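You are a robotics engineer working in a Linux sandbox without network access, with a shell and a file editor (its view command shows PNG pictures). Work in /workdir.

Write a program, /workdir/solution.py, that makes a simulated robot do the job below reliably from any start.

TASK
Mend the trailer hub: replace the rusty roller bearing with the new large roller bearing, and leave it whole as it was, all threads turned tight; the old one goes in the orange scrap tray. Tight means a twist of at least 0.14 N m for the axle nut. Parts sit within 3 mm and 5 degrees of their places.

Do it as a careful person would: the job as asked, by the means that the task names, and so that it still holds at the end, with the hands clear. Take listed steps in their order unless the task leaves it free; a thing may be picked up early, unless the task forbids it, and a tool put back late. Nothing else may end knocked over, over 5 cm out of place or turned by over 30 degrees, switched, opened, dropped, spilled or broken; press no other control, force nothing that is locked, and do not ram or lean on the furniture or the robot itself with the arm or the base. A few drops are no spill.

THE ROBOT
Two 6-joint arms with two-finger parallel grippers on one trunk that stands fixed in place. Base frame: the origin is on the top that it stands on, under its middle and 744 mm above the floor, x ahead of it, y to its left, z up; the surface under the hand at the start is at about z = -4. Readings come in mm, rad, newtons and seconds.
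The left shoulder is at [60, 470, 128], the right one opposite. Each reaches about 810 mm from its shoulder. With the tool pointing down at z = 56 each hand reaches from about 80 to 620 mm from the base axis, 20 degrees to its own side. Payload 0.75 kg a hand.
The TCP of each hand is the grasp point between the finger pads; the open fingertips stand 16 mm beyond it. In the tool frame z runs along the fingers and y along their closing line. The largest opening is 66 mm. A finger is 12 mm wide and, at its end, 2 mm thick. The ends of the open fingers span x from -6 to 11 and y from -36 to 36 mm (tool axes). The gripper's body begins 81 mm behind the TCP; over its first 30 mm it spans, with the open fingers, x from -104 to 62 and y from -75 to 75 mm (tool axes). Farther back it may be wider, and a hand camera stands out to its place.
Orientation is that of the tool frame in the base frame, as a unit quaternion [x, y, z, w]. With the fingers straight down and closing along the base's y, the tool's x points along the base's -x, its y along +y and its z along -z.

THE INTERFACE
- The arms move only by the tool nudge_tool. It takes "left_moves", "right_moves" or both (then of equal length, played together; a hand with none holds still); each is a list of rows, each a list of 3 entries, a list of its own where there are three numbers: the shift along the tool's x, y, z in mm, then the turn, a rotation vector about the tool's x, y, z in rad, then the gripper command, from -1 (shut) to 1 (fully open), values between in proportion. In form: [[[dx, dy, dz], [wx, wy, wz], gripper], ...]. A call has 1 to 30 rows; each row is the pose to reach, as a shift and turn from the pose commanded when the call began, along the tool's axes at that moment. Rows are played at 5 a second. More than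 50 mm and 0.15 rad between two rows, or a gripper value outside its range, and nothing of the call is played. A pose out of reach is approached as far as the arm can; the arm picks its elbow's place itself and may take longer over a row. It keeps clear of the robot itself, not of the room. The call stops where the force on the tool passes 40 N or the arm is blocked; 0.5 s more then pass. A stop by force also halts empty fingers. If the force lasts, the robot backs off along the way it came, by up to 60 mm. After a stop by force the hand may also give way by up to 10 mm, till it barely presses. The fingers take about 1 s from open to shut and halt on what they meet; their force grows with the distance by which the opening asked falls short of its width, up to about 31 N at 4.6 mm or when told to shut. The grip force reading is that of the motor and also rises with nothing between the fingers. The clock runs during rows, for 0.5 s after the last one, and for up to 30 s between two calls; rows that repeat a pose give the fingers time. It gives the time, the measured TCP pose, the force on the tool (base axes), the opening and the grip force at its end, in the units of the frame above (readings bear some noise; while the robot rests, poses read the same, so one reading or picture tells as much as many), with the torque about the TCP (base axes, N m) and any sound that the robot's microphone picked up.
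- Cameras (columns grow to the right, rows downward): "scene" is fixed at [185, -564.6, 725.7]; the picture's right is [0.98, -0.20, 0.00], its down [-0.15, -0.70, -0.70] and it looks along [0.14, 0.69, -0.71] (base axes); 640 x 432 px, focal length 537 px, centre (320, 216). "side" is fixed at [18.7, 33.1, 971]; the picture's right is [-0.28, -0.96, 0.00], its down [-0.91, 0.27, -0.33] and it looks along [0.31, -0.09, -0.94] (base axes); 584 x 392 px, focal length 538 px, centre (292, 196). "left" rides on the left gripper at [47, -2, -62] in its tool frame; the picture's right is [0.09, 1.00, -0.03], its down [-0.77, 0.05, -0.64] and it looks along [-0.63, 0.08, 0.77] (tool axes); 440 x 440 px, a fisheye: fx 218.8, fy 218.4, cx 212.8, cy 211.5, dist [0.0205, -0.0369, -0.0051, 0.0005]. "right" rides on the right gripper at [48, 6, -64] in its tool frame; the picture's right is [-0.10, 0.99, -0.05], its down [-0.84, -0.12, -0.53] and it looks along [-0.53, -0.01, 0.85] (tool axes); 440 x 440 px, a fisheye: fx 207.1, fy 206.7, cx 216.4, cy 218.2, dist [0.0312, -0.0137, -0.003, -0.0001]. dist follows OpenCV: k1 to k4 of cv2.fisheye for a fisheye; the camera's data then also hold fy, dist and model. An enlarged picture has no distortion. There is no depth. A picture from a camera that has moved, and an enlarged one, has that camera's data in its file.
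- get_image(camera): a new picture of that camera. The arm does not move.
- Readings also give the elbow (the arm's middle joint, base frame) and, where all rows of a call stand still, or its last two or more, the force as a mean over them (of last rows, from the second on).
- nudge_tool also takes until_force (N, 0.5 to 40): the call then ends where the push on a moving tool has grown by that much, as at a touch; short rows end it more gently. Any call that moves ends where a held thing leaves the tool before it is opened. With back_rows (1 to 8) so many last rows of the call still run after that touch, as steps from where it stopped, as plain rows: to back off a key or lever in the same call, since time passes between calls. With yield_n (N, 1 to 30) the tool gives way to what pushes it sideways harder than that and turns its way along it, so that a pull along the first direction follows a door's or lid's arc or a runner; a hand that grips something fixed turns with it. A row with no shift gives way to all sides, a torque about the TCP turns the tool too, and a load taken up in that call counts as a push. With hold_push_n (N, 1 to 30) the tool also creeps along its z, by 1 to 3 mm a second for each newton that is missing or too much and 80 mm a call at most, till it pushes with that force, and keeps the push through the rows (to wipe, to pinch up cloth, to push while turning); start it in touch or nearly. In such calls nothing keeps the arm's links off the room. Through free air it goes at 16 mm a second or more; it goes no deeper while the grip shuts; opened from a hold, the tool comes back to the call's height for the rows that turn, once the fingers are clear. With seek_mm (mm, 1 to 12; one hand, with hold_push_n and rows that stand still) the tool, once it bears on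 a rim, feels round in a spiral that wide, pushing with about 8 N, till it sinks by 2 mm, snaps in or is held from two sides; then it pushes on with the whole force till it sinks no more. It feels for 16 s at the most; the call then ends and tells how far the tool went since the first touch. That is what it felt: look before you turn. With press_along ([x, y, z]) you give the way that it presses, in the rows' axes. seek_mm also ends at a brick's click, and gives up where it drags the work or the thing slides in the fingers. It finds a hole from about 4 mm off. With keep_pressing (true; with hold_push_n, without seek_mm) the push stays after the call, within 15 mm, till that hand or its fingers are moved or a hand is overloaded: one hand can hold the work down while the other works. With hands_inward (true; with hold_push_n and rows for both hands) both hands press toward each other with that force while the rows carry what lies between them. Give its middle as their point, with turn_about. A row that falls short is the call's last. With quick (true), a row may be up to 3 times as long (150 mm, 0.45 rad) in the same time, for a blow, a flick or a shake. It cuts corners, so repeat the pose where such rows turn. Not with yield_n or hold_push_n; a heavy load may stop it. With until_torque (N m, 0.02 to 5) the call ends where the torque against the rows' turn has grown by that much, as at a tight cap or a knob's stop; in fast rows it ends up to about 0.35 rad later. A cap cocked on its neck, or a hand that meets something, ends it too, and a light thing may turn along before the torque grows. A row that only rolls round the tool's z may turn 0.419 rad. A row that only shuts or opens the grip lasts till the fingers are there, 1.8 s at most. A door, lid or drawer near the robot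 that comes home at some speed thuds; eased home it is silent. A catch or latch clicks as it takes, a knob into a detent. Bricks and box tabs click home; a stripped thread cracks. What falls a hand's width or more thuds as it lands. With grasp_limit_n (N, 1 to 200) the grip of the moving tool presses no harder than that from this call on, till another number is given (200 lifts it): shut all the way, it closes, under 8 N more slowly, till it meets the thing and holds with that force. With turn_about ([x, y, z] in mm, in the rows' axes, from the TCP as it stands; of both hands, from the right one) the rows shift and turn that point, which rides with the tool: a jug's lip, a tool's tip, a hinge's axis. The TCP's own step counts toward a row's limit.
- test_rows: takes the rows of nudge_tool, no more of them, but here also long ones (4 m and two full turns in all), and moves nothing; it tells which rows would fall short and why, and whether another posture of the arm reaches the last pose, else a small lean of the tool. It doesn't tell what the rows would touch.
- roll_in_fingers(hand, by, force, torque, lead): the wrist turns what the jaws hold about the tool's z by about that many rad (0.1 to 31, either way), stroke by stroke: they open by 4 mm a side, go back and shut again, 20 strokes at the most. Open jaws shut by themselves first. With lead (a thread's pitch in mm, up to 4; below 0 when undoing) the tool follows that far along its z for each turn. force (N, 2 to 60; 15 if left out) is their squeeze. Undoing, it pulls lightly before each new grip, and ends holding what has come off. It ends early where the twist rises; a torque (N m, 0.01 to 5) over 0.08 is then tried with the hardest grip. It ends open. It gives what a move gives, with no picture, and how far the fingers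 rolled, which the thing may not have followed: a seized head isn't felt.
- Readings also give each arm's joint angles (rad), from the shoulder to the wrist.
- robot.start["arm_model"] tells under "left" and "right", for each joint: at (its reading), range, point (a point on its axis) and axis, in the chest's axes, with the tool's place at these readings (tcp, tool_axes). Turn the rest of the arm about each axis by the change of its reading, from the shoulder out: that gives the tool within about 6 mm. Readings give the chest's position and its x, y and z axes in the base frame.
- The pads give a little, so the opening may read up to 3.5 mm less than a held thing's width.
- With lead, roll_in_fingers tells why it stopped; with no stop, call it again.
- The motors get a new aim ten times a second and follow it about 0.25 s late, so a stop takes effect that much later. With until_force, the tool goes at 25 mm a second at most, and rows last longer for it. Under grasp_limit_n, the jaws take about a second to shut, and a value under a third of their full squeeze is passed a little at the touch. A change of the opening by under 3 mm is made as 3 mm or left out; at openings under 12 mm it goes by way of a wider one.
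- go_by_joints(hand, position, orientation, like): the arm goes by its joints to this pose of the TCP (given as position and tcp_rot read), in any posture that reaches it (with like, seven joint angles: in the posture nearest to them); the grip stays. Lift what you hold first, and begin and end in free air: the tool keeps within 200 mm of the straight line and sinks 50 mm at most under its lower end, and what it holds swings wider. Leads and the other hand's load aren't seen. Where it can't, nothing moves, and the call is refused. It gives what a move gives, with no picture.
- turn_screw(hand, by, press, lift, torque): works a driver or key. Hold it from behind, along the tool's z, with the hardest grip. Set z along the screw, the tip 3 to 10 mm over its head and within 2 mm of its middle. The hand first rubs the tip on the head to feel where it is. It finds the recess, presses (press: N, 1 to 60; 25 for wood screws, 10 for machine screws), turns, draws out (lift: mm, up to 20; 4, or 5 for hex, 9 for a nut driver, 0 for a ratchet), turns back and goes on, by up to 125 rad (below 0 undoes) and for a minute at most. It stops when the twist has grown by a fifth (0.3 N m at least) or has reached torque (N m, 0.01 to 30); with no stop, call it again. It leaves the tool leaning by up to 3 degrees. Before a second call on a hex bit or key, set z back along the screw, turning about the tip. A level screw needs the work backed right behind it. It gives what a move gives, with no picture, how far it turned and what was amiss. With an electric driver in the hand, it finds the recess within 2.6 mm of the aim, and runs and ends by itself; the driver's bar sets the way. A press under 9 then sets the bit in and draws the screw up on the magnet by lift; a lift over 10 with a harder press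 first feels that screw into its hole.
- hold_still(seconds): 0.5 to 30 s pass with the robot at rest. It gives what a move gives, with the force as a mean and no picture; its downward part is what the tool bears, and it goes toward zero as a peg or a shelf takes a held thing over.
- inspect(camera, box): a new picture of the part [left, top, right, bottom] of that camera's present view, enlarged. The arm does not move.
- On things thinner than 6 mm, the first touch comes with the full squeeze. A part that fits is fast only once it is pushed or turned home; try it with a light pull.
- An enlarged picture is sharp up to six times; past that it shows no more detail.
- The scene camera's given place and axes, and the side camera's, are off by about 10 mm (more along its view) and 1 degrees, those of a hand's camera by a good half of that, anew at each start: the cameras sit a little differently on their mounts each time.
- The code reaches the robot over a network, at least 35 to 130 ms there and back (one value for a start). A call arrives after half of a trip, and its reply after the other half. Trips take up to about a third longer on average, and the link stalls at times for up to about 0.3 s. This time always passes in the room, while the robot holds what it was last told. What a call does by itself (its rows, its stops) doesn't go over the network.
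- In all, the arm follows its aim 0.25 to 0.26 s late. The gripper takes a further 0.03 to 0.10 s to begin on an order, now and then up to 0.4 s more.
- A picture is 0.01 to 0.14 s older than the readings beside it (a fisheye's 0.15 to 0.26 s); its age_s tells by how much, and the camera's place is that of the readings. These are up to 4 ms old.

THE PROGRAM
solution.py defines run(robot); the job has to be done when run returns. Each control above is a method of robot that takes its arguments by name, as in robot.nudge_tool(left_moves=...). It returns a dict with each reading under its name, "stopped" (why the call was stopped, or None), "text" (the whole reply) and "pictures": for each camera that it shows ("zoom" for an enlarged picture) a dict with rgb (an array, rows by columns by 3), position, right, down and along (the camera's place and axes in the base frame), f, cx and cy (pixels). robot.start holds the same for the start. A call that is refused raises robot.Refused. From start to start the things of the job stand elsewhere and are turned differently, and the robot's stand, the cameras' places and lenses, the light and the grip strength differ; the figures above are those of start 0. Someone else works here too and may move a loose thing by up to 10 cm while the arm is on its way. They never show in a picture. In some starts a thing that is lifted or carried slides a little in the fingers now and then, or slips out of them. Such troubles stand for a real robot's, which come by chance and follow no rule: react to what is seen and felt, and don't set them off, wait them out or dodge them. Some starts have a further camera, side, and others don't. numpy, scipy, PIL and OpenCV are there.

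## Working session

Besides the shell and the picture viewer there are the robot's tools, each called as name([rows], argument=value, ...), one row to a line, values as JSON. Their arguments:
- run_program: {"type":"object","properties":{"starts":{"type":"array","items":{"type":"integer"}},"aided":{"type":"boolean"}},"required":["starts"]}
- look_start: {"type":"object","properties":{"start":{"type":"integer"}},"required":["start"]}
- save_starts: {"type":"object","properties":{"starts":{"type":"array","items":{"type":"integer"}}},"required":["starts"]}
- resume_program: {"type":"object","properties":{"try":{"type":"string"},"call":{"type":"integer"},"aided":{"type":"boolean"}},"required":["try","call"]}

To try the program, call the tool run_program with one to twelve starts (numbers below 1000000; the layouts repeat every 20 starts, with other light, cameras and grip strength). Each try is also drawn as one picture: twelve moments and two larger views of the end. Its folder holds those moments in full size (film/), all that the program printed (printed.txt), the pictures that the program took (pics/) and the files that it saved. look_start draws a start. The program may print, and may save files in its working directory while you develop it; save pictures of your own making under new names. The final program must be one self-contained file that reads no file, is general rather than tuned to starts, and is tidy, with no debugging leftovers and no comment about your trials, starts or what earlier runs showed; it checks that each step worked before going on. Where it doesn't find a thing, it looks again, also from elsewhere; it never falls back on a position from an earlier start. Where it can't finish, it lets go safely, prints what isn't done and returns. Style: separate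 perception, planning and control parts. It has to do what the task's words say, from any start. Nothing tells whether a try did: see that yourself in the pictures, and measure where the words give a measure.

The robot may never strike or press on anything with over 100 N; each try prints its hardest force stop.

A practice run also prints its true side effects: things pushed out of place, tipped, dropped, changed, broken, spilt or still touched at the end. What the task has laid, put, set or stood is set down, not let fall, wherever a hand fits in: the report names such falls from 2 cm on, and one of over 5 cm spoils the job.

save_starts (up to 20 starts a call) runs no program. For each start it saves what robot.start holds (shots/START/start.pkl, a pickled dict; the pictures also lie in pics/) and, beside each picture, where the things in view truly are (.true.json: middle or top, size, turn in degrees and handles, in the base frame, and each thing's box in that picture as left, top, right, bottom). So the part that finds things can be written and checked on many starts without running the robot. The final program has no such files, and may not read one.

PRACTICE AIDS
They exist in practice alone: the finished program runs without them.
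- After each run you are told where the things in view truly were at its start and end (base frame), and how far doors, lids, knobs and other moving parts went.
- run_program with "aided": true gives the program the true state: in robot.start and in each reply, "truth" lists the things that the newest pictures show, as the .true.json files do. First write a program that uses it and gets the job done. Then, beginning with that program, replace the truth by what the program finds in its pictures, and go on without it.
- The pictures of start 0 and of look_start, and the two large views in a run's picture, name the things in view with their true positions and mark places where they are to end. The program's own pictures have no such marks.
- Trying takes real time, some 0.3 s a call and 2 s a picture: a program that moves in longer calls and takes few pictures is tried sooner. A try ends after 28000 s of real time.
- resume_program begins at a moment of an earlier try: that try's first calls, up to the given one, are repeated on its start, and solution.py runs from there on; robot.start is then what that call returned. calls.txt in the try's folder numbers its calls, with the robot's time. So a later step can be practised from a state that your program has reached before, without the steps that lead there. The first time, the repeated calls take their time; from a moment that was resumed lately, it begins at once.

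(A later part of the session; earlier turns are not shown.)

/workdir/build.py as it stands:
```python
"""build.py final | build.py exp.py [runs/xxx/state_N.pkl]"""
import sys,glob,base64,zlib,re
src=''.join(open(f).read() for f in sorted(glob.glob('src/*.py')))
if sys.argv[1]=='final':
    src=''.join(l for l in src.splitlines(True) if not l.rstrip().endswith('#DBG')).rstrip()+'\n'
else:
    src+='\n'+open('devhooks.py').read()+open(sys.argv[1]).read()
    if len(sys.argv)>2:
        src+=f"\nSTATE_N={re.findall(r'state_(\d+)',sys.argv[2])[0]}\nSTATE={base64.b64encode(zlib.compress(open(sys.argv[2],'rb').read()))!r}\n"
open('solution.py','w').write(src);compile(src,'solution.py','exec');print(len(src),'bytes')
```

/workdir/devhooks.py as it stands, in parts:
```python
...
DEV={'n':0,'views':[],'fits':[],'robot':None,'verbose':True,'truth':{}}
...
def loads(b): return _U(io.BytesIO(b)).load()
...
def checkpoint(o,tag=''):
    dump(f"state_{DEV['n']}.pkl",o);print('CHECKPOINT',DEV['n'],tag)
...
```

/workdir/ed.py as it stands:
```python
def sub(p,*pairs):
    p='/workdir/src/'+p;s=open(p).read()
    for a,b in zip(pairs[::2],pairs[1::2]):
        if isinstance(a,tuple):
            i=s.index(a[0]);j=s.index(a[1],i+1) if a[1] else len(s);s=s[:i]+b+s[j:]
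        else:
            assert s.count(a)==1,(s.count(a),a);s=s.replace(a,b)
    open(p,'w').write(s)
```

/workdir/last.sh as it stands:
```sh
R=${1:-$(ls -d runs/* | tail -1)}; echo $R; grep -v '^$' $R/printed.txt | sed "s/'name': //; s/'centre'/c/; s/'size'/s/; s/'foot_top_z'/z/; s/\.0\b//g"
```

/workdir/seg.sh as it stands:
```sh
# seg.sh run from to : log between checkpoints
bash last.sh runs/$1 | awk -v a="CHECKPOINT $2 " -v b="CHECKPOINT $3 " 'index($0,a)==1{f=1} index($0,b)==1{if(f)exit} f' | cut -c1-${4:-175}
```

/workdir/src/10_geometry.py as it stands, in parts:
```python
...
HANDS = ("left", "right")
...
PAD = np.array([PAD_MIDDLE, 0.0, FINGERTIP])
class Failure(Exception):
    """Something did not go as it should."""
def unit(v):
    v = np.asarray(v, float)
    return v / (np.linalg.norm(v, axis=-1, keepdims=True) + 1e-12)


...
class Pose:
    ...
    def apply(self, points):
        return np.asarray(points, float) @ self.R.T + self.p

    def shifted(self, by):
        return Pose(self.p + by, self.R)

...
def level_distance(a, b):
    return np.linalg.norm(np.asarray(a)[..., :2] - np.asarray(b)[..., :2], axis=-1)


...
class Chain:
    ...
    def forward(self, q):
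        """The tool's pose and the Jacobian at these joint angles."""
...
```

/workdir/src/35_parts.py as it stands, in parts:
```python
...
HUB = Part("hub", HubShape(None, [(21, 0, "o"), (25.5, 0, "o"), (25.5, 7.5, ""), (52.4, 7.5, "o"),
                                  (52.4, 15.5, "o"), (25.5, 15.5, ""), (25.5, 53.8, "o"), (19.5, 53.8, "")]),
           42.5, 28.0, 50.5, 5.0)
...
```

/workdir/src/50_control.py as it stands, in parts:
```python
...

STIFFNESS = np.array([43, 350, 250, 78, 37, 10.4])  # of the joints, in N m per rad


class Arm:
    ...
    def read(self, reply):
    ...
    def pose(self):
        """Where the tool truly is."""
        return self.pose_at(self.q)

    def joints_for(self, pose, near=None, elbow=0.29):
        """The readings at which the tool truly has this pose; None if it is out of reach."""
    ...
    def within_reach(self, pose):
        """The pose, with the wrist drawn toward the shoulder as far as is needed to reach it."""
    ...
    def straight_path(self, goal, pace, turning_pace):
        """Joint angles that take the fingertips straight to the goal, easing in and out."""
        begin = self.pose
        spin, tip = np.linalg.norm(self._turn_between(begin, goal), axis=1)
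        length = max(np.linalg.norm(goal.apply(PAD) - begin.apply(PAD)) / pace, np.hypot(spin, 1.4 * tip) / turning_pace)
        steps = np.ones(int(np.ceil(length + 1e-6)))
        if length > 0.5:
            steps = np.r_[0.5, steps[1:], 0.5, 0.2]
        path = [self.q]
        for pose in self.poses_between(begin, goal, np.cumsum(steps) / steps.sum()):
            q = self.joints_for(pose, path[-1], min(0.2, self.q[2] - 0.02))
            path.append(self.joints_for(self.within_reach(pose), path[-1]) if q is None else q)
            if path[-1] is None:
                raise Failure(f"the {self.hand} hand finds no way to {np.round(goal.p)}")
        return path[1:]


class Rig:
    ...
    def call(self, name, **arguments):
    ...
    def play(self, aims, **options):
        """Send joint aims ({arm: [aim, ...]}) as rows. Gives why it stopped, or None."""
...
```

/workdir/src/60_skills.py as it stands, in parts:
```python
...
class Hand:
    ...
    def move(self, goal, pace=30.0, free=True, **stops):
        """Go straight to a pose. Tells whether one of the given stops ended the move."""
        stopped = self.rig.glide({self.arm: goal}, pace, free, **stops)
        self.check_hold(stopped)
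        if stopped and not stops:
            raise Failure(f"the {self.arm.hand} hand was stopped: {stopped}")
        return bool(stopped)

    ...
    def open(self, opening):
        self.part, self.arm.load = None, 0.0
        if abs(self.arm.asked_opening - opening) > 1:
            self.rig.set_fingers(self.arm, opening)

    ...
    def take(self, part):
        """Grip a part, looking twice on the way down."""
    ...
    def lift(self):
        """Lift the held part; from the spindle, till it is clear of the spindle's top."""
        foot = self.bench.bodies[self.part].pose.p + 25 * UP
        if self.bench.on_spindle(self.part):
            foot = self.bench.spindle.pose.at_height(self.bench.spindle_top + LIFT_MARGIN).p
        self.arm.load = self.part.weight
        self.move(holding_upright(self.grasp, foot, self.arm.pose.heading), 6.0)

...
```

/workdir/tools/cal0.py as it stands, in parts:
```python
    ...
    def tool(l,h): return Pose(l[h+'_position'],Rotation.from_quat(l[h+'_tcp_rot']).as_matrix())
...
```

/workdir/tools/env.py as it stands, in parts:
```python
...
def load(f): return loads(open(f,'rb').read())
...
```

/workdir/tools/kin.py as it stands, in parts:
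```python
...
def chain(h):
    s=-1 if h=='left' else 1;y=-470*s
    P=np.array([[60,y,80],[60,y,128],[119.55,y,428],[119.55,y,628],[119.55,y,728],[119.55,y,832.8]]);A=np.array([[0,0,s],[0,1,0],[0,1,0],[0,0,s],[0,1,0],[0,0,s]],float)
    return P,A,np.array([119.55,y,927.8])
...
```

```bash
cd /workdir && bash last.sh | cut -c1-300
```

```text
runs/049_start5
  [222] 383 r nu11 tip=[344.4 -12.2 149.8] ax=[0.2 0. ] y=0.34 F=[ -6 -10  -4] Tz=-0.01 w=65.5 
   TRUTH large [241,-108] z[-2,15] y22 t0 | hub [341,-11] z[42,97] y-87 t0 | small [341,-11] z[90,108] y-87 t0 | washer [342,-10] z[108,113] y-87 t0 | cap [157,67] z[-2,32] y-100 t0 | tray [327,224] z[-2,26] y-55 t0
   SEE#0 hub c=[343.7 -11.1] z=39.7 h=47 t=0.3 d=[-0.5 -0.1 -0.1] sup=0.72 paint=1.00  0.5s
  [225] 386 r nu3 tip=[344.5 -12.6 128.1] ax=[-0.  -0.3] y=0.35 F=[ 8 12  2] Tz=-0.04 w=65.5 
  [226] 387 r nu1 tip=[344.2 -11.4 122.2] ax=[-0.1  0.1] y=0.34 F=[ 7 11  2] Tz=0.01 w=65.5 
   SEE#1 hub c=[343.9 -11.1] z=39.6 h=47 t=0.3 d=[-0.3 -0.1 -0.1] sup=0.74 paint=1.00  0.5s
  [229] 392 r nu11 tip=[345.2 -10.1  68.9] ax=[0.2 0.2] y=0.35 F=[1 2 2] Tz=0.05 w=65.5 
     trim 8 miss [ 0.2  0.6 -0. ]
  [238] 400 r nu2 tip=[344.2 -10.1  69. ] ax=[-0.1 -0.3] y=0.34 F=[ 0 -2  0] Tz=0.01 w=52.1 
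  [239] 401 r nu5 tip=[344.6 -10.   83. ] ax=[-0.1 -0.5] y=0.34 F=[ -1  -3 -10] Tz=0 w=52.1 
   TRUTH hub [341,-11] z[56,111] y-87 t0 | small [341,-10] z[104,122] y-87 t0 | washer [342,-10] z[121,126] y-87 t0
   SEE#2 hub c=[344.  -11.2] z=53.4 h=47 t=0.3 d=[-0.3 -0.1 -0.1] sup=0.73 paint=1.00  0.2s
     grasp change [0.4 0.5 0.3] [-0.1  0.1  0. ]
[('large roller bearing', [241, -108, 6], [-2, 15], 0), ('trailer hub', [341, -11, 83], [56, 111], 0), ('small roller bearing', [341, -10, 113], [104, 122], 0)]
  [243] 405 r nu9 tip=[346.2  -9.2 117.4] ax=[ 0.2 -0.4] y=0.34 F=[ -6 -11  -9] Tz=0.01 w=52.1 
   TRUTH hub [343,-10] z[90,146] y-87 t0 | small [343,-9] z[138,156] y-87 t0 | washer [343,-9] z[156,161] y-87 t0 | nut [242,-193] z[-2,10] y56 t0
   SEE#3 hub c=[345.6 -10.2] z=88 h=47 t=0 d=[0.2 0.3 0.2] sup=0.73 paint=1.00  0.2s
     grasp change [0.1 0.  0. ] [ 0. -0.  0.]
[('large roller bearing', [241, -108, 6], [-2, 15], 0), ('trailer hub', [343, -10, 118], [90, 146], 0), ('small roller bearing', [343, -9, 147], [138, 156], 0), ('rusty roller bearing', [341, -11, 45], [37, 54], 0)]
  [247] 410 r nu11 tip=[345.   -9.9 169. ] ax=[ 0.2 -0.3] y=0.34 F=[ -6 -10 -11] Tz=0.01 w=52.1 
   TRUTH hub [341,-11] z[141,197] y-88 t0 | small [341,-10] z[190,208] y-87 t0 | washer [341,-10] z[207,213] y-87 t0 | rusty [341,-11] z[37,54] y-87 t0
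   SEE#4 hub c=[344.3 -11.1] z=139.5 h=47 t=0.1 d=[0.2 0.1 0.1] sup=0.69 paint=1.00  0.2s
     grasp change [-0.   0.1  0.1] [-0.1 -0.   0.1]
[('large roller bearing', [241, -108, 6], [-2, 15], 0), ('trailer hub', [341, -11, 169], [141, 197], 0), ('small roller bearing', [341, -10, 199], [190, 208], 0), ('rusty roller bearing', [341, -11, 45], [37, 54], 0)]
..........
```

```bash
cd /workdir && cat tools/env.py; cat > /tmp/l.py <<'EOF'
import sys;sys.path.insert(0,'tools')
from env import *
log=load(sys.argv[1]+'/log.pkl') if 'load' in globals() else loads(open(sys.argv[1]+'/log.pkl','rb').read())
for n,name,kw,r,aq in log:
    if int(sys.argv[2])<=n<=int(sys.argv[3]):
        print(n,name);
        for k,v in kw.items():
            if 'moves' in k:
                for row in v[:6]: print('   ',np.array(row[0]),np.degrees(row[1]),row[2])
        print(r['text'][:900])
EOF
python3 /tmp/l.py runs/047_start5 235 236
```

```text
import os
os.environ['OMP_NUM_THREADS']=os.environ['OPENBLAS_NUM_THREADS']='1'
import glob,time
for _f in sorted(glob.glob('src/*.py'))+['devhooks.py']: exec(compile(open(_f).read(),_f,'exec'))
def load(f): return loads(open(f,'rb').read())
def sheet(ims,out='view/a.png',cols=4,labels=None,size=None):
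    ims=[np.ascontiguousarray(i).copy() for i in ims]
    if size: ims=[cv2.resize(i,None,fx=size/max(i.shape[:2]),fy=size/max(i.shape[:2]),interpolation=cv2.INTER_AREA) for i in ims]
    h=max(i.shape[0] for i in ims);w=max(i.shape[1] for i in ims);cols=min(cols,len(ims));M=np.zeros((h*-(-len(ims)//cols),w*cols,3),np.uint8)
    for k,i in enumerate(ims):
        if labels is not None:
            cv2.putText(i,str(labels[k]),(3,14),0,0.45,(0,0,0),3);cv2.putText(i,str(labels[k]),(3,14),0,0.45,(255,255,0),1)
        M[k//cols*h:,k%cols*w:][:i.shape[0],:i.shape[1]]=i
    cv2.imwrite(out,M[...,::-1])
def overlay(v,bodies,others=(),col=(0,255,0),im=None):
    im=v.rgb.copy() if im is None else im
    for b in bodies:
        p,n=visible_edges(v,b,list(bodies)+list(others))
        for u in v.project(b.place(p)): cv2.circle(im,tuple(np.round(u*16).astype(int)),12,col,-1,cv2.LINE_AA,4)
    return im
235 nudge_tool
    [-0.5 -0.2 -1.5] [-0.  0.  0.] -1.0
t: 401.5
left_position: [250.5, 373.4, 250.9]
left_tcp_rot: [0.223, 0.975, 0.004, -0.005]
left_wrist_force: [3.5, -2.8, 0.8]
left_torque: [-0.07, -0.08, 0.02]
left_gripper_width: 66.1
left_gripper_force: 0.0
left_joint angles: [0.475, -0.469, 0.0, 1.946, -0.005, 1.677, 0.024]
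left_elbow: [-13.1, 508.1, 423.0]
right_position: [341.7, -5.8, 188.7]
right_tcp_rot: [-0.641, 0.768, 0.0, 0.001]
right_wrist_force: [-6.1, -10.0, -9.2]
right_torque: [0.12, -0.06, 0.02]
right_gripper_width: 52.1
right_gripper_force: 33.4
right_joint angles: [1.026, 0.815, 0.0, 0.424, -0.002, 1.902, -0.365]
right_elbow: [194.1, -247.9, 291.1]
right joints allow a turn about the tool's z of: [3.316, -2.618]
chest position: [0.1, -0.2, 128.1]
chest axes: [[1.0, 0.0, -0.0001], [0.0, 1.0, 0.0], [0.0001, 0.0, 1.0]]
236 nudge_tool
    [ 11.6  -3.2 -15.3] [ 0.7 -1.6  0.3] -1.0
    [ 28.6  -8.1 -14.2] [ 0.7 -1.5  0.3] -1.0
    [ 45.6 -12.9 -13.3] [ 0.8 -1.4  0.3] -1.0
    [ 62.7 -17.8 -12.3] [ 0.8 -1.3  0.3] -1.0
    [ 79.8 -22.7 -11.4] [ 0.9 -1.2  0.3] -1.0
    [ 96.9 -27.6 -10.6] [ 0.9 -1.1  0.3] -1.0
t: 402.7
left_position: [250.5, 373.3, 250.9]
left_tcp_rot: [0.223, 0.975, 0.004, -0.005]
left_wrist_force: [1.4, -0.2, 0.6]
left_torque: [0.01, 0.09, 0.0]
left_gripper_width: 66.1
left_gripper_force: 0.0
left_joint angles: [0.475, -0.469, 0.0, 1.946, -0.005, 1.677, 0.024]
left_elbow: [-13.1, 508.1, 423.0]
right_position: [340.9, -14.3, 122.1]
right_tcp_rot: [-0.644, 0.763, -0.015, -0.051]
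right_wrist_force: [-5.9, -10.8, -8.4]
right_torque: [0.01, -0.07, 0.05]
right_gripper_width: 51.8
right_gripper_force: 31.4
right_joint angles: [1.018, 0.812, 0.0, 0.66, 0.003, 1.778, -0.384]
right_elbow: [195.8, -250.2, 290.9]
right joints allow a turn about the tool's z of: [3.316, -2.618]
chest position: [0.1, -0.2, 128.1]
chest axes: [[1.0, 0.0, -0.0001], [0.0, 1.0, 0.0], [0.0001, 0.0, 1.0]]
stops so far: 1, the hardest at 47 N
stopped in row 4 (right hand): the force on the tool passed its limit 
```

View /workdir/runs/049_start5/film.png

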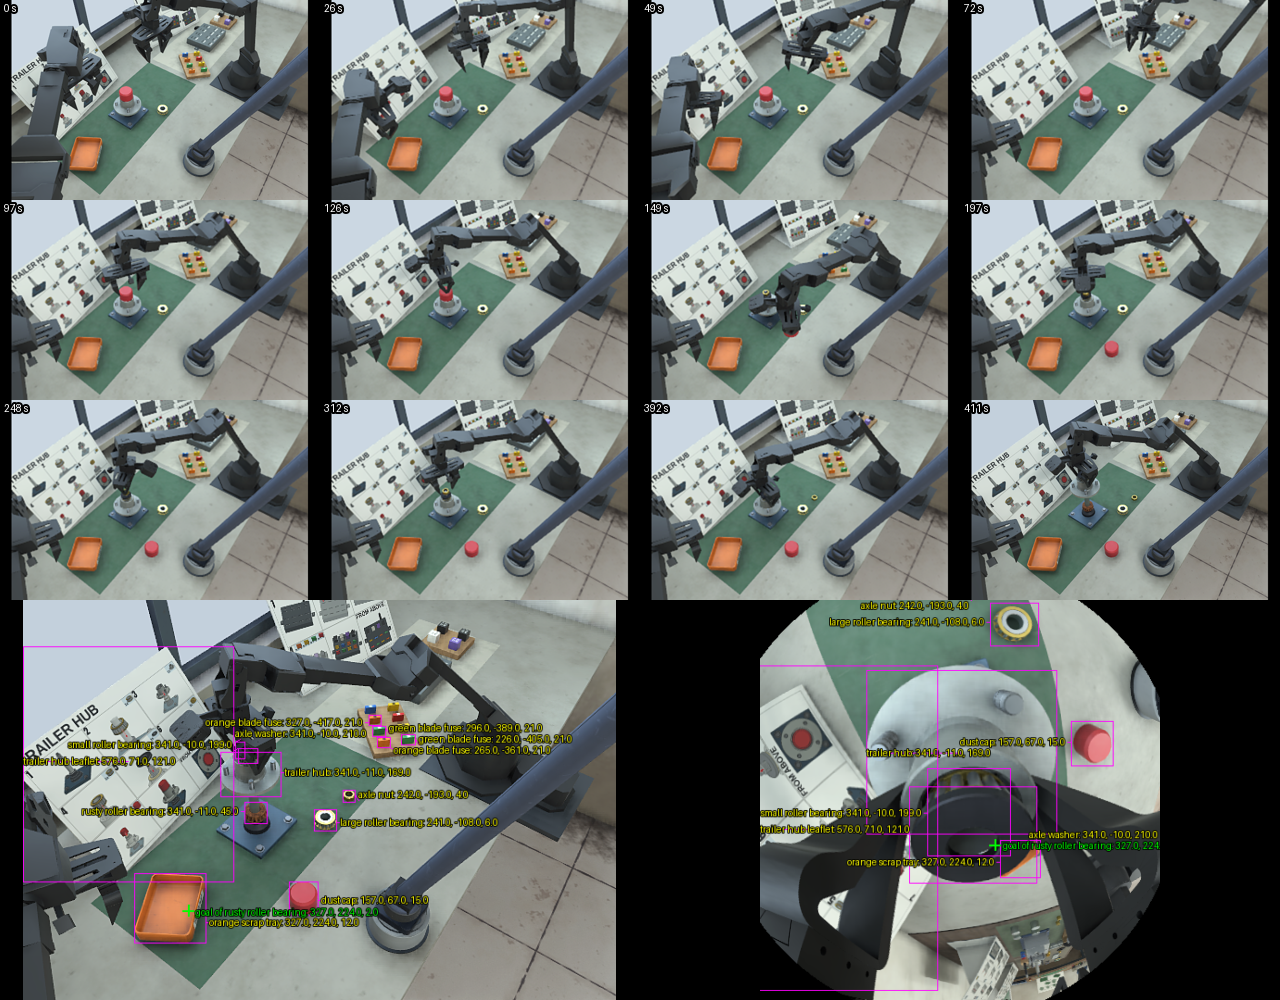

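```bash
cd /workdir && cat > exp.py <<'EOF'
def experiment(robot,job):
    h=job.fitter;b=job.bench;a=h.arm
    DEV['verbose']=0
    h.take(HUB);h.lift();checkpoint(job,'lifted')
    np.set_printoptions(precision=3)
    print(a.q,a.aim-a.q,a.force)
    for k in range(12):
        aim=a.aim.copy();aim[1]-=0.015
        s=job.rig.play({a:[aim]})
        print(a.q,a.aim-a.q,a.force,a.torque,s)
        if s or a.pose.p[2]>240: break
    for k in range(2):
        job.rig.call('hold_still',seconds=3);print(a.q,a.aim-a.q,a.force)
EOF
python3 build.py exp.py runs/047_start5/state_221.pkl
```

```text
996677 bytes
```

resume_program(try="047_start5", call=221, aided=true)

```text
start 5: the program ran to its end; ended at 415 s after 25 calls; force stops 0; side effects: hb hub is still touched; picture: runs/050_start5/film.png
truly, at the start (base frame, mm): large roller bearing middle [241.0, -108.0, 6.0], turned 22.0 degrees; trailer hub middle [341.0, -11.0, 69.0], turned -87.0 degrees; dust cap middle [341.0, -11.0, 116.0], turned -87.0 degrees; scrap top [327.0, 224.0, 2.0], turned -55.0 degrees; orange scrap tray middle [327.0, 224.0, 12.0], turned -55.0 degrees; trailer hub leaflet middle [576.0, 71.0, 121.0], turned -80.0 degrees; orange blade fuse middle [265.0, -361.0, 21.0], turned -132.0 degrees; green blade fuse middle [296.0, -389.0, 21.0], turned -132.0 degrees; green blade fuse middle [226.0, -405.0, 21.0], turned -132.0 degrees; orange blade fuse middle [327.0, -417.0, 21.0], turned -132.0 degrees; yellow blade fuse middle [257.0, -433.0, 21.0], turned -132.0 degrees; fuse stand middle [292.0, -425.0, 7.0], turned -132.0 degrees; blue blade fuse middle [358.0, -444.0, 21.0], turned -132.0 degrees; red blade fuse middle [288.0, -460.0, 21.0], turned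 -132.0 degrees
truly, at the end (base frame, mm): large roller bearing middle [241.0, -108.0, 6.0], turned 22.0 degrees; trailer hub middle [337.0, -16.0, 225.0], turned -87.0 degrees; small roller bearing middle [335.0, -19.0, 254.0], turned -88.0 degrees; axle washer middle [335.0, -19.0, 266.0], turned -87.0 degrees; axle nut middle [242.0, -193.0, 4.0], turned 56.0 degrees; dust cap middle [157.0, 67.0, 15.0], turned -100.0 degrees; rusty roller bearing middle [341.0, -11.0, 45.0], turned -87.0 degrees; scrap top [327.0, 224.0, 2.0], turned -55.0 degrees; orange scrap tray middle [327.0, 224.0, 12.0], turned -55.0 degrees; trailer hub leaflet middle [576.0, 71.0, 121.0], turned -80.0 degrees; orange blade fuse middle [265.0, -361.0, 21.0], turned -132.0 degrees; green blade fuse middle [296.0, -389.0, 21.0], turned -132.0 degrees
```

```bash
cd /workdir && bash last.sh | cut -c1-300
```

```text
runs/050_start5
   SEE#0 hub c=[343.9 -11. ] z=39.8 h=47 t=0.3 d=[-0.3  0.  -0. ] sup=0.78 paint=1.00  0.5s
   SEE#1 hub c=[344.  -11.1] z=39.6 h=47 t=0.3 d=[-0.2 -0.1 -0.2] sup=0.68 paint=1.00  0.5s
CHECKPOINT 234 lifted
[ 1.025  0.81   0.439  0.002  1.891 -0.365] [ 0.003 -0.01  -0.04  -0.006  0.019  0.004] [ -6.5 -10.1 -10.6]
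[ 1.027  0.819  0.408 -0.003  1.913 -0.365] [ 0.002 -0.034 -0.008 -0.002 -0.003  0.004] [-3.9 -4.7 -8.3] [ 0.12 -0.03  0.04] None
[ 1.027  0.819  0.403 -0.004  1.918 -0.365] [ 0.002 -0.049 -0.003 -0.001 -0.009  0.004] [ -3.2  -4.7 -10.4] [ 0.17 -0.04  0.06] None
[ 1.027  0.819  0.375 -0.003  1.931 -0.365] [ 0.002 -0.064  0.024 -0.002 -0.021  0.005] [ 1.2  2.4 -6.1] [-0.04  0.    0.  ] None
[ 1.027  0.817  0.367 -0.003  1.934 -0.365] [ 0.002 -0.077  0.033 -0.001 -0.024  0.004] [-0.8 -3.2 -8.8] [ 0.11 -0.06 -0.01] None
[ 1.027  0.804  0.387 -0.005  1.921 -0.365] [ 0.002 -0.079  0.013 -0.    -0.012  0.004] [ 7.4 11.2 -2.4] [-0.04  0.07  0.02] None
[ 1.027  0.79   0.415 -0.003  1.904 -0.365] [ 0.002 -0.08  -0.015 -0.002  0.006  0.005] [ 9.  15.2 -2.3] [-0.07  0.02  0.02] None
[ 1.027  0.771  0.401 -0.003  1.916 -0.365] [ 0.002 -0.076 -0.001 -0.002 -0.006  0.004] [ 6.5 11.2 -2.6] [-0.07  0.05 -0.01] None
[ 1.026  0.744  0.415 -0.003  1.908 -0.366] [ 0.002 -0.064 -0.015 -0.002  0.002  0.005] [ 7.1 11.2 -1.3] [-0.09  0.02 -0.03] None
[ 1.026  0.735  0.399 -0.003  1.921 -0.365] [ 0.002 -0.07   0.    -0.002 -0.012  0.005] [ 1.2  2.2 -7.8] [0.03 0.06 0.01] None
[ 1.026  0.73   0.384 -0.004  1.924 -0.365] [ 0.002 -0.08   0.016 -0.001 -0.015  0.004] [ 6.3 10.4 -2. ] [-0.08  0.03  0.  ] None
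[ 1.026  0.73   0.384 -0.004  1.925 -0.365] [ 0.002 -0.08   0.016 -0.001 -0.015  0.004] [ 6.6 10.9 -1.9]
[ 1.026  0.73   0.384 -0.004  1.925 -0.365] [ 0.002 -0.08   0.016 -0.001 -0.015  0.004] [ 6.7  9.5 -2.3]
..........
```

```bash
cd /workdir && cat > /tmp/e.py <<'EOF'
from ed import sub
sub('50_control.py',
"""            path.append(self.joints_for(self.within_reach(pose), path[-1]) if q is None else q)
            if path[-1] is None:
                raise Failure(f"the {self.hand} hand finds no way to {np.round(goal.p)}")
""","""            q = self.joints_for(self.within_reach(pose), path[-1]) if q is None else q
            if q is None:
                raise Failure(f"the {self.hand} hand finds no way to {np.round(goal.p)}")
            rows = int(abs(q[1] - path[-1][1]) * (1 + self.load / 2) / SHOULDER_PACE) + 1
            path += list(np.linspace(path[-1], q, rows + 1)[1:])
""",
"  # of the joints, in N m per rad\n","  # of the joints, in N m per rad\nSHOULDER_PACE = 0.05  # the shoulder's longest step in a row; under a load it is slower\n")
EOF
PYTHONPATH=. python3 /tmp/e.py; cat > exp.py <<'EOF'
def experiment(robot,job):
    h=job.fitter;b=job.bench;a=h.arm
    np.set_printoptions(precision=3)
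    start=a.pose;way=unit((a.chain.shoulder-start.p)*[1,1,0])
    print(a.learnt_leads)
    for d in (5,15,30,60,100,60,30,0,100):
        h.move(start.shifted(way*d),20.0)
        print(a.q,a.aim-a.q)
EOF
python3 build.py exp.py runs/050_start5/state_234.pkl
```

```text
996893 bytes
```

resume_program(try="050_start5", call=234, aided=true)

```text
start 5: the program ran to its end; ended at 426 s after 10 calls; force stops 0; side effects: hb hub is still touched; picture: runs/051_start5/film.png
truly, at the start (base frame, mm): large roller bearing middle [241.0, -108.0, 6.0], turned 22.0 degrees; trailer hub middle [341.0, -11.0, 69.0], turned -87.0 degrees; dust cap middle [341.0, -11.0, 116.0], turned -87.0 degrees; scrap top [327.0, 224.0, 2.0], turned -55.0 degrees; orange scrap tray middle [327.0, 224.0, 12.0], turned -55.0 degrees; trailer hub leaflet middle [576.0, 71.0, 121.0], turned -80.0 degrees; orange blade fuse middle [265.0, -361.0, 21.0], turned -132.0 degrees; green blade fuse middle [296.0, -389.0, 21.0], turned -132.0 degrees; green blade fuse middle [226.0, -405.0, 21.0], turned -132.0 degrees; orange blade fuse middle [327.0, -417.0, 21.0], turned -132.0 degrees; yellow blade fuse middle [257.0, -433.0, 21.0], turned -132.0 degrees; fuse stand middle [292.0, -425.0, 7.0], turned -132.0 degrees; blue blade fuse middle [358.0, -444.0, 21.0], turned -132.0 degrees; red blade fuse middle [288.0, -460.0, 21.0], turned -132.0 degrees
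truly, at the end (base frame, mm): large roller bearing middle [241.0, -108.0, 6.0], turned 22.0 degrees; trailer hub middle [337.0, -15.0, 123.0], turned -88.0 degrees; small roller bearing middle [338.0, -14.0, 152.0], turned -88.0 degrees; axle washer middle [339.0, -13.0, 163.0], turned -88.0 degrees; axle nut middle [242.0, -193.0, 4.0], turned 56.0 degrees; dust cap middle [157.0, 67.0, 15.0], turned -100.0 degrees; rusty roller bearing middle [341.0, -11.0, 45.0], turned -87.0 degrees; scrap top [327.0, 224.0, 2.0], turned -55.0 degrees; trailer hub leaflet middle [576.0, 71.0, 121.0], turned -80.0 degrees; orange scrap tray middle [327.0, 224.0, 12.0], turned -55.0 degrees; orange blade fuse middle [265.0, -361.0, 21.0], turned -132.0 degrees; green blade fuse middle [296.0, -389.0, 21.0], turned -132.0 degrees; orange blade fuse middle [327.0, -417.0, 21.0], turned -132.0 degrees; green blade fuse middle [226.0, -405.0, 21.0], turned -132.0 degrees; fuse stand middle [292.0, -425.0, 7.0], turned -132.0 degrees; yellow blade fuse middle [257.0, -433.0, 21.0], turned -132.0 degrees
```

```bash
cd /workdir && bash last.sh | cut -c1-300; tail -3 runs/050_start5/calls.txt
```

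```text
runs/051_start5
[[ 0.002 -0.001 -0.011 -0.     0.003 -0.001]
 [-0.001  0.003 -0.004 -0.002  0.007  0.003]]
  [235] 402 r nu4 tip=[343.07  -14.101 160.302] ax=[-0.374 -1.35 ] y=0.34 F=[ 8 14 -2] Tz=-0.04 w=52.1 
[ 1.026  0.77   0.539 -0.003  1.845 -0.366] [ 0.003 -0.069 -0.006 -0.002 -0.002  0.006]
  [236] 404 r nu7 tip=[336.187 -20.663 163.828] ax=[-0.218 -0.774] y=0.34 F=[ 8 14 -3] Tz=0.02 w=52.1 
[ 1.029  0.686  0.681  0.     1.777 -0.363] [-0.    -0.068 -0.003  0.002 -0.     0.003]
  [237] 406 r nu9 tip=[329.404 -33.826 164.613] ax=[-0.298 -0.713] y=0.34 F=[ 7 12 -3] Tz=-0.02 w=52.1 
[ 1.026  0.597  0.836  0.002  1.71  -0.365] [-0.002 -0.07   0.002 -0.001 -0.002 -0.002]
  [238] 409 r nu12 tip=[313.525 -61.143 166.2  ] ax=[-0.349 -0.775] y=0.34 F=[ 5  9 -4] Tz=-0.01 w=52.1 
[ 1.025  0.45   1.079  0.002  1.616 -0.363] [-0.    -0.064 -0.001 -0.001 -0.005  0.004]
  [239] 412 r nu13 tip=[293.659 -94.8   166.132] ax=[-0.196 -0.562] y=0.34 F=[ 4  8 -4] Tz=0.01 w=52.1 
[ 1.024  0.294  1.321  0.002  1.525 -0.361] [ 0.004 -0.06  -0.002 -0.001 -0.     0.003]
  [240] 416 r nu13 tip=[314.252 -61.034 168.727] ax=[-0.14  -0.536] y=0.35 F=[ -5  -8 -10] Tz=-0.02 w=52.1 
[ 1.024  0.447  1.075  0.001  1.618 -0.368] [ 0.003 -0.017 -0.019  0.     0.004  0.001]
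  [241] 419 r nu12 tip=[329.298 -36.483 169.2  ] ax=[ 0.055 -0.558] y=0.34 F=[ -5  -9 -11] Tz=0.03 w=52.1 
[ 1.025  0.582  0.848 -0.002  1.709 -0.36 ] [ 0.001 -0.012 -0.027  0.003  0.007  0.002]
  [242] 423 r nu18 tip=[343.685  -9.809 167.812] ax=[-0.194 -0.493] y=0.34 F=[ -7 -11 -10] Tz=-0.01 w=52.1 
[ 1.027  0.803  0.45   0.003  1.886 -0.368] [ 0.    -0.01  -0.035 -0.001  0.012  0.001]
  [243] 425 r nu30 tip=[341.025 -14.99  123.318] ax=[-2.316 -4.272] y=0.34 F=[ -6 -10  -9] Tz=0.03 w=52.1 {'stopped': 'the arm was blocked'}
Traceback (most recent call last):
  File "solution.py", line 1986, in run
    try: experiment(robot,resumed(robot))
         ~~~~~~~~~~^^^^^^^^^^^^^^^^^^^^^^
  File "solution.py", line 1996, in experiment
    h.move(start.shifted(way*d),20)
    ~~~~~~^^^^^^^^^^^^^^^^^^^^^^^^^^^
  File "solution.py", line 1397, in move
    raise Failure(f"the {self.arm.hand} hand was stopped: {stopped}")
<run_path>.Failure: the right hand was stopped: stopped in row 7 (right hand): the arm was blocked; the commanded pose is now the measured one
..........
244 408.3 s nudge_tool
245 411.9 s hold_still
246 415.4 s hold_still
```

```bash
cd /workdir && cat > exp.py <<'EOF'
def experiment(robot,job):
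    h=job.fitter;b=job.bench;a=h.arm
    np.set_printoptions(precision=3)
    DEV['verbose']=0
    def step(d,n=1):
        aim=a.aim+np.array(d);s=job.rig.play({a:list(np.linspace(a.aim,aim,n+1)[1:])})
        print(d,n,'q',a.q[[1,2,4]],'err',(a.aim-a.q)[[1,2,4]],a.force,a.pose.apply(PAD).round(),s and s[:70])
    step([0,0,0,0,0,0])
    step([0,-.14,0,0,0.07,0]);step([0,0,0,0,0,0]);step([0,0,0,0,0,0])
    step([0,-.06,0,0,0.06,0]);step([0,0,0,0,0,0])
    step([0,-.1,0.15,0,-0.05,0],3);step([0,0,0,0,0,0])
    step([0,-.1,0.15,0,-0.05,0],1);step([0,0,0,0,0,0])
    step([0,.25,-0.3,0,0.1,0],8)
    step([0,-.2,0.1,0,0.05,0],3);step([0,0,0,0,0,0]);step([0,0,0,0,0,0])
EOF
python3 build.py exp.py runs/050_start5/state_234.pkl
```

```text
997290 bytes
```

resume_program(try="050_start5", call=234, aided=true)

```text
start 5: the program ran to its end; ended at 415 s after 14 calls; force stops 0; side effects: hb hub is still touched; picture: runs/052_start5/film.png
truly, at the start (base frame, mm): large roller bearing middle [241.0, -108.0, 6.0], turned 22.0 degrees; trailer hub middle [341.0, -11.0, 69.0], turned -87.0 degrees; dust cap middle [341.0, -11.0, 116.0], turned -87.0 degrees; scrap top [327.0, 224.0, 2.0], turned -55.0 degrees; orange scrap tray middle [327.0, 224.0, 12.0], turned -55.0 degrees; trailer hub leaflet middle [576.0, 71.0, 121.0], turned -80.0 degrees; orange blade fuse middle [265.0, -361.0, 21.0], turned -132.0 degrees; green blade fuse middle [296.0, -389.0, 21.0], turned -132.0 degrees; green blade fuse middle [226.0, -405.0, 21.0], turned -132.0 degrees; orange blade fuse middle [327.0, -417.0, 21.0], turned -132.0 degrees; yellow blade fuse middle [257.0, -433.0, 21.0], turned -132.0 degrees; fuse stand middle [292.0, -425.0, 7.0],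 turned -132.0 degrees; blue blade fuse middle [358.0, -444.0, 21.0], turned -132.0 degrees; red blade fuse middle [288.0, -460.0, 21.0], turned -132.0 degrees
truly, at the end (base frame, mm): large roller bearing middle [241.0, -108.0, 6.0], turned 22.0 degrees; trailer hub middle [314.0, -53.0, 135.0], turned -99.0 degrees; small roller bearing middle [312.0, -64.0, 162.0], turned -99.0 degrees; axle washer middle [326.0, -249.0, 0.0], turned 7.0 degrees; axle nut middle [242.0, -193.0, 4.0], turned 56.0 degrees; dust cap middle [157.0, 67.0, 15.0], turned -100.0 degrees; rusty roller bearing middle [341.0, -11.0, 45.0], turned -87.0 degrees; scrap top [327.0, 224.0, 2.0], turned -55.0 degrees; trailer hub leaflet middle [576.0, 71.0, 121.0], turned -80.0 degrees; orange scrap tray middle [327.0, 224.0, 12.0], turned -55.0 degrees; orange blade fuse middle [265.0, -361.0, 21.0], turned -132.0 degrees; green blade fuse middle [296.0, -389.0, 21.0], turned -132.0 degrees; green blade fuse middle [226.0, -405.0, 21.0], turned -132.0 degrees; orange blade fuse middle [327.0, -417.0, 21.0], turned -132.0 degrees; fuse stand middle [292.0, -425.0, 7.0], turned -132.0 degrees; yellow blade fuse middle [257.0, -433.0, 21.0], turned -132.0 degrees
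```

```bash
cd /workdir && bash last.sh | cut -c1-300
```

```text
runs/052_start5
[0, 0, 0, 0, 0, 0] 1 q [0.81  0.439 1.891] err [-0.01  -0.04   0.018] [-6.5 -9.9 -9.3] [345. -10. 167.] None
  [236] 403 r nu2 tip=[336.022 -23.679 176.603] ax=[-1.81  -3.718] y=0.34 F=[ 0 -1 -5] Tz=-0.03 w=52.1 {'stopped': 'the arm was blocked'}
[0, -0.14, 0, 0, 0.07, 0] 1 q [0.809 0.41  1.983] err [0. 0. 0.] [ 0.3 -1.2 -5. ] [336. -24. 177.] stopped in row 2 (right hand): the arm was blocked; the commanded pose
[0, 0, 0, 0, 0, 0] 1 q [0.81  0.41  1.983] err [-0.  0.  0.] [-1.1 -0.6 -5.7] [336. -24. 177.] None
[0, 0, 0, 0, 0, 0] 1 q [0.81  0.41  1.983] err [-0.  0.  0.] [-1.8 -1.  -4.4] [336. -24. 177.] None
[0, -0.06, 0, 0, 0.06, 0] 1 q [0.81  0.453 2.015] err [-0.06  -0.044  0.028] [11.4 19.5 -2.9] [330. -34. 166.] None
[0, 0, 0, 0, 0, 0] 1 q [0.81  0.455 2.015] err [-0.06  -0.046  0.028] [12.4 20.3 -1.9] [330. -34. 166.] None
  [241] 407 r nu3 tip=[325.872 -41.741 148.835] ax=[ -5.713 -10.247] y=0.34 F=[-3 -6 -7] Tz=-0.01 w=51.8 {'stopped': 'the arm was blocked'}
[0, -0.1, 0.15, 0, -0.05, 0] 3 q [0.794 0.552 1.991] err [0. 0. 0.] [-3.3 -5.5 -6.9] [326. -42. 149.] stopped in row 3 (right hand): the arm was blocked; the commanded pose
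[0, 0, 0, 0, 0, 0] 1 q [0.794 0.552 1.991] err [0. 0. 0.] [-4.1 -5.4 -7.2] [326. -42. 149.] None
[0, -0.1, 0.15, 0, -0.05, 0] 1 q [0.742 0.679 1.95 ] err [-0.048  0.023 -0.009] [ 7.6 12.2  0.3] [320. -52. 141.] None
  [244] 410 r nu1 tip=[319.69  -52.77  141.439] ax=[ -6.69  -11.953] y=0.34 F=[ 8 12  0] Tz=-0.01 w=51.8 {'heard': 'thud'}
[0, 0, 0, 0, 0, 0] 1 q [0.739 0.684 1.948] err [-0.045  0.017 -0.007] [ 8.2 12.2 -0.3] [320. -53. 141.] None
[0, 0.25, -0.3, 0, 0.1, 0] 8 q [0.902 0.379 2.089] err [ 0.042  0.023 -0.048] [-15.3 -21.7  17.6] [325. -36. 141.] None
  [246] 413 r nu3 tip=[318.565 -49.1   132.522] ax=[ -9.009 -15.502] y=0.32 F=[1 2 5] Tz=-0.01 w=52.4 {'stopped': 'the arm was blocked'}
[0, -0.2, 0.1, 0, 0.05, 0] 3 q [0.878 0.469 2.101] err [0. 0. 0.] [1.2 2.4 5. ] [319. -49. 133.] stopped in row 3 (right hand): the arm was blocked; the commanded pose
[0, 0, 0, 0, 0, 0] 1 q [0.878 0.469 2.101] err [0. 0. 0.] [2.  4.9 4.2] [319. -49. 133.] None
[0, 0, 0, 0, 0, 0] 1 q [0.878 0.469 2.101] err [0. 0. 0.] [3.  4.7 4.9] [319. -49. 133.] None
..........
```

```bash
cd /workdir && cat > /tmp/l2.py <<'EOF'
import sys;sys.path.insert(0,'tools')
from env import *
np.set_printoptions(precision=3)
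for s in range(6):
    R=f'runs/047_start{s}'
    log=load(R+'/log.pkl');job=load(R+'/state_69.pkl')
    for h in HANDS:
        a=job.rig.arms[h];prev=None;rows=[]
        for n,name,kw,r,aq in log:
            aim,q=aq[h]
            if r.get('stopped'): break
            if prev is not None and h+'_moves' in kw and abs(q[1]-prev[1])>0.03 and q[2]>0.6:
                P=a.chain.forward(q)[0];rt=level_distance(P.p,a.chain.shoulder);rw=level_distance(P.apply([0,0,-200]),a.chain.shoulder)
                hub=48<r[h+'_gripper_width']<55 and r[h+'_gripper_force']>15
                rows.append((q[1]<prev[1],hub,rt,rw,(aim-q)[1]*1000))
            prev=q
        rows=np.array(rows,float)
        if not len(rows): continue
        out=f'{s} {h[0]} '
        for back in (1,0):
            m=rows[(rows[:,0]==back)&(rows[:,1]==0)]
            if len(m)>4:
                A=np.c_[np.ones(len(m)),(m[:,3]-450)/100];c=np.linalg.lstsq(A,m[:,4],rcond=None)[0];out+=f" {'back' if back else 'forth'} n={len(m)} {c[0]:.1f} {c[1]:.1f}/100mm sd={np.std(m[:,4]-A@c):.1f} |"
        print(out,[(int(b),int(rt),int(e)) for b,hb,rt,rw,e in rows if hb])
print(a.chain.points,a.chain.tool.p)
EOF
python3 /tmp/l2.py
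```

```text
0 l  back n=7 -129.7 -294.5/100mm sd=109.6 | forth n=6 -532.0 -362.9/100mm sd=160.2 | []
0 r  back n=19 149.1 -163.2/100mm sd=182.7 | forth n=20 -242.4 54.9/100mm sd=230.4 | [(1, 438, 469), (0, 439, -166)]
1 l  back n=29 81.1 -190.6/100mm sd=135.9 | forth n=36 -200.5 -94.8/100mm sd=251.3 | [(1, 348, 465), (0, 347, -173), (1, 349, 28), (1, 350, 76), (0, 480, -500)]
1 r  back n=11 69.3 -197.6/100mm sd=234.6 | forth n=10 -349.5 -8.6/100mm sd=224.2 | []
2 l  back n=7 -166.2 -336.0/100mm sd=138.0 | forth n=7 -652.0 -561.1/100mm sd=166.1 | []
2 r  back n=17 53.1 -167.2/100mm sd=136.0 | forth n=17 -259.6 -11.7/100mm sd=177.8 | [(1, 331, 539), (0, 329, -170)]
3 l  back n=7 -169.3 -340.3/100mm sd=143.3 | forth n=6 -527.5 -356.7/100mm sd=159.4 | []
3 r  back n=8 103.7 -168.2/100mm sd=137.5 | forth n=12 -325.0 -114.0/100mm sd=185.9 | []
4 l  back n=27 151.1 -185.1/100mm sd=178.6 | forth n=28 -248.1 -58.0/100mm sd=279.0 | [(1, 376, 578), (0, 375, -163), (1, 376, 30), (1, 378, 70), (0, 520, -581)]
4 r  back n=11 -23.9 -238.0/100mm sd=198.6 | forth n=12 -217.4 134.9/100mm sd=237.6 | []
5 l  back n=7 -106.9 -275.3/100mm sd=108.3 | forth n=6 -540.5 -384.4/100mm sd=158.8 | []
5 r  back n=14 170.0 -133.5/100mm sd=198.1 | forth n=14 -285.9 -74.8/100mm sd=253.8 | [(0, 549, -56)]
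[[  60.1 -470.2   80.1]
 [  60.1 -470.2  128.1]
 [ 131.4 -345.9  398.4]
 [ 226.8 -179.5  455. ]
 [ 274.5  -96.3  483.3]
 [ 273.7  -97.6  378.6]] [273.1 -98.7 283.6]
```

```bash
cd /workdir && sed -i 's/for n,name,kw,r,aq in log:/for (n,name,kw,r,aq),nx in zip(log,log[1:]):/; s/aim,q=aq\[h\]/aim,q=nx[4][h][0],aq[h][1]/' /tmp/l2.py && python3 /tmp/l2.py | head -12
```

```text
0 l  back n=7 -44.3 -8.7/100mm sd=0.8 | forth n=6 2.1 17.3/100mm sd=13.3 | []
0 r  back n=19 -40.8 -7.7/100mm sd=3.2 | forth n=20 -16.3 -16.8/100mm sd=20.2 | [(1, 438, -40), (0, 439, -2)]
1 l  back n=29 -39.7 -8.3/100mm sd=2.8 | forth n=36 -4.3 -0.5/100mm sd=8.3 | [(1, 348, -42), (0, 347, -6), (1, 349, -47), (1, 350, -43), (0, 480, -15)]
1 r  back n=11 -43.5 -8.6/100mm sd=2.4 | forth n=10 -5.5 1.7/100mm sd=11.4 | []
2 l  back n=7 -44.9 -10.0/100mm sd=2.0 | forth n=7 -3.8 6.9/100mm sd=12.3 | []
2 r  back n=17 -41.3 -8.3/100mm sd=2.7 | forth n=17 -4.9 1.8/100mm sd=8.0 | [(1, 331, -45), (0, 329, -4)]
3 l  back n=7 -41.2 -9.4/100mm sd=1.5 | forth n=6 -5.2 7.5/100mm sd=12.1 | []
3 r  back n=8 -41.1 -8.3/100mm sd=2.7 | forth n=12 -5.3 -0.7/100mm sd=9.0 | []
4 l  back n=27 -36.2 -5.1/100mm sd=7.4 | forth n=28 -4.3 1.3/100mm sd=6.4 | [(1, 376, -43), (0, 375, -8), (1, 376, -46), (1, 378, -44), (0, 520, -14)]
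4 r  back n=11 -39.2 -9.2/100mm sd=1.5 | forth n=12 -1.7 8.2/100mm sd=8.6 | []
5 l  back n=7 -35.7 -7.7/100mm sd=2.0 | forth n=6 4.3 23.3/100mm sd=10.7 | []
5 r  back n=14 -32.0 -2.9/100mm sd=12.6 | forth n=14 -4.5 1.6/100mm sd=9.7 | [(0, 549, -21)]
```

```bash
cd /workdir && bash seg.sh 047_start2 239 261 200; python3 /tmp/l.py runs/047_start2 255 257 | grep -v '^right\|^chest\|^    ' | cut -c1-400
```

```text
CHECKPOINT 239 take_off rusty bearing
  [240] 449 r nu11 tip=[ 249.8 -370.3  236. ] ax=[ 0.2 -0. ] y=-0.08 F=[ 0  0 -3] Tz=-0.04 w=65.9 
  [241] 452 l nu12 tip=[377.3 119.  152.4] ax=[0.  0.2] y=-0.01 F=[-5  6 -3] Tz=-0.01 w=65.9 
   tray [367.5 102.8   2.7] [ 93.9 119.9] 154.98310852050784
  [244] 456 l nu9 tip=[322.2 -61.4 134. ] ax=[ 3.3 -7. ] y=0.00 F=[ 1 -2  2] Tz=0.03 w=65.9 
  [245] 458 l nu4 tip=[324.6 -59.3  86.7] ax=[ 2.1 -3.7] y=-0.00 F=[ 1 -2  2] Tz=0.02 w=65.9 
   SEE#24 rusty bearing c=[324.6 -60.8] z=36.9 h=44 t=0.9 d=[ 0.5 -1.   0.9] sup=0.86 paint=0.90  0.1s
  [248] 460 l nu3 tip=[325.1 -61.3  71.4] ax=[ 2.2 -4.2] y=0.00 F=[  5 -11   2] Tz=-0.01 w=65.9 
  [249] 461 l nu1 tip=[324.6 -60.3  62. ] ax=[ 2. -4.] y=-0.00 F=[  6 -13   1] Tz=0 w=65.9 
   SEE#25 rusty bearing c=[324.  -59.9] z=39.3 h=43 t=0.5 d=[-0.1 -0.   2.2] sup=0.85 paint=0.68  0.2s
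  [252] 464 l nu2 tip=[323.9 -60.3  62. ] ax=[ 1.8 -4.1] y=-0.00 F=[ 0  1 -3] Tz=0.01 w=59 
  [253] 465 l nu5 tip=[324.3 -59.6  45.6] ax=[ 2.1 -4.1] y=0.00 F=[  7 -13   1] Tz=0.02 w=59 
  [254] 467 l nu2 tip=[323.2 -60.   53.4] ax=[ 2.4 -4.3] y=0.00 F=[-2  4 -2] Tz=0 w=38.2 
  [255] 470 l nu19 tip=[323.4 -59.4 103.8] ax=[ 2.8 -4.5] y=-0.00 F=[-4 10 -2] Tz=0.07 w=14.4 {'stopped': 'the held thing left the tool'}
Mishap: the rusty bearing slipped out of the fingers
CHECKPOINT 256 find rusty bearing
  [257] 473 l nu4 tip=[323.5 -58.9 104. ] ax=[ 2.9 -4.8] y=-0.01 F=[  0   0 -25] Tz=-0.06 w=14.4 
  [258] 474 l go0 tip=[323.5 -59.4 103.7] ax=[ 2.9 -4.8] y=-0.01 F=[ 6 -8  6] Tz=-0.07 w=14.4 
  [259] 475 l nu4 tip=[323.5 -59.3 104.2] ax=[ 2.7 -4.5] y=-0.01 F=[ 11 -19  -4] Tz=-0.13 w=14.4 
  [260] 476 l nu18 tip=[322.1 -57.4 103.6] ax=[ 3.2 -6. ] y=0.02 F=[-4  8  1] Tz=0.33 w=14.4 {'stopped': 'the force on the tool passed its limit at 61 N (the readings are from '}
Mishap: the left hand was stopped: stopped in row 3 (left hand): the force on the tool passed its limit at 61 N (the readings are from after the stop); the commanded pose is now the measured one
CHECKPOINT 260 find rusty bearing
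  [261] 478 l nu4 tip=[322.8 -57.9 104.3] ax=[ 2.1 -3.9] y=0.00 F=[-3  7 -1] Tz=0.03 w=14 {'stopped': 'the arm was blocked (hand on something outside)'}
Mishap: the left hand was stopped: stopped in row 4 (left hand): the arm was blocked (hand on something outside); the commanded pose is now the measured one
255 nudge_tool
t: 470.1
left_position: [322.2, -66.1, 122.8]
left_tcp_rot: [0.525, 0.848, -0.051, 0.049]
left_wrist_force: [-4.2, 10.1, -1.7]
left_torque: [-0.47, 0.08, 0.07]
left_gripper_width: 14.4
left_gripper_force: 32.8
left_joint angles: [1.105, 0.927, 0.0, 0.44, 0.035, 1.639, -0.002]
left_elbow: [184.0, 224.1, 260.0]
left joints allow a turn about the tool's z of: [2.967, -2.967]
stopped in row 11 (left hand): the held thing left the tool; the commanded pose is now the measured one
256 hold_still
t: 471.7
left_position: [322.2, -66.1, 122.8]
left_tcp_rot: [0.525, 0.848, -0.051, 0.049]
left_wrist_force: [-4.2, 9.0, -0.3]
left_mean force: [-4.23, 9.62, -1.18]
left_torque: [-0.28, 0.15, -0.04]
left_gripper_width: 14.4
left_gripper_force: 32.4
left_joint angles: [1.105, 0.929, 0.0, 0.436, 0.035, 1.641, -0.002]
left_elbow: [184.0, 224.1, 260.0]
257 nudge_tool
t: 473.1
left_position: [322.2, -65.6, 123.2]
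left_tcp_rot: [0.527, 0.847, -0.052, 0.051]
left_wrist_force: [0.2, 0.4, -24.8]
left_torque: [-0.29, -0.1, -0.06]
left_gripper_width: 14.4
left_gripper_force: 32.2
left_joint angles: [1.103, 0.909, 0.0, 0.475, 0.035, 1.616, -0.005]
left_elbow: [183.1, 225.8, 265.0]
left joints allow a turn about the tool's z of: [2.967, -2.967]
```

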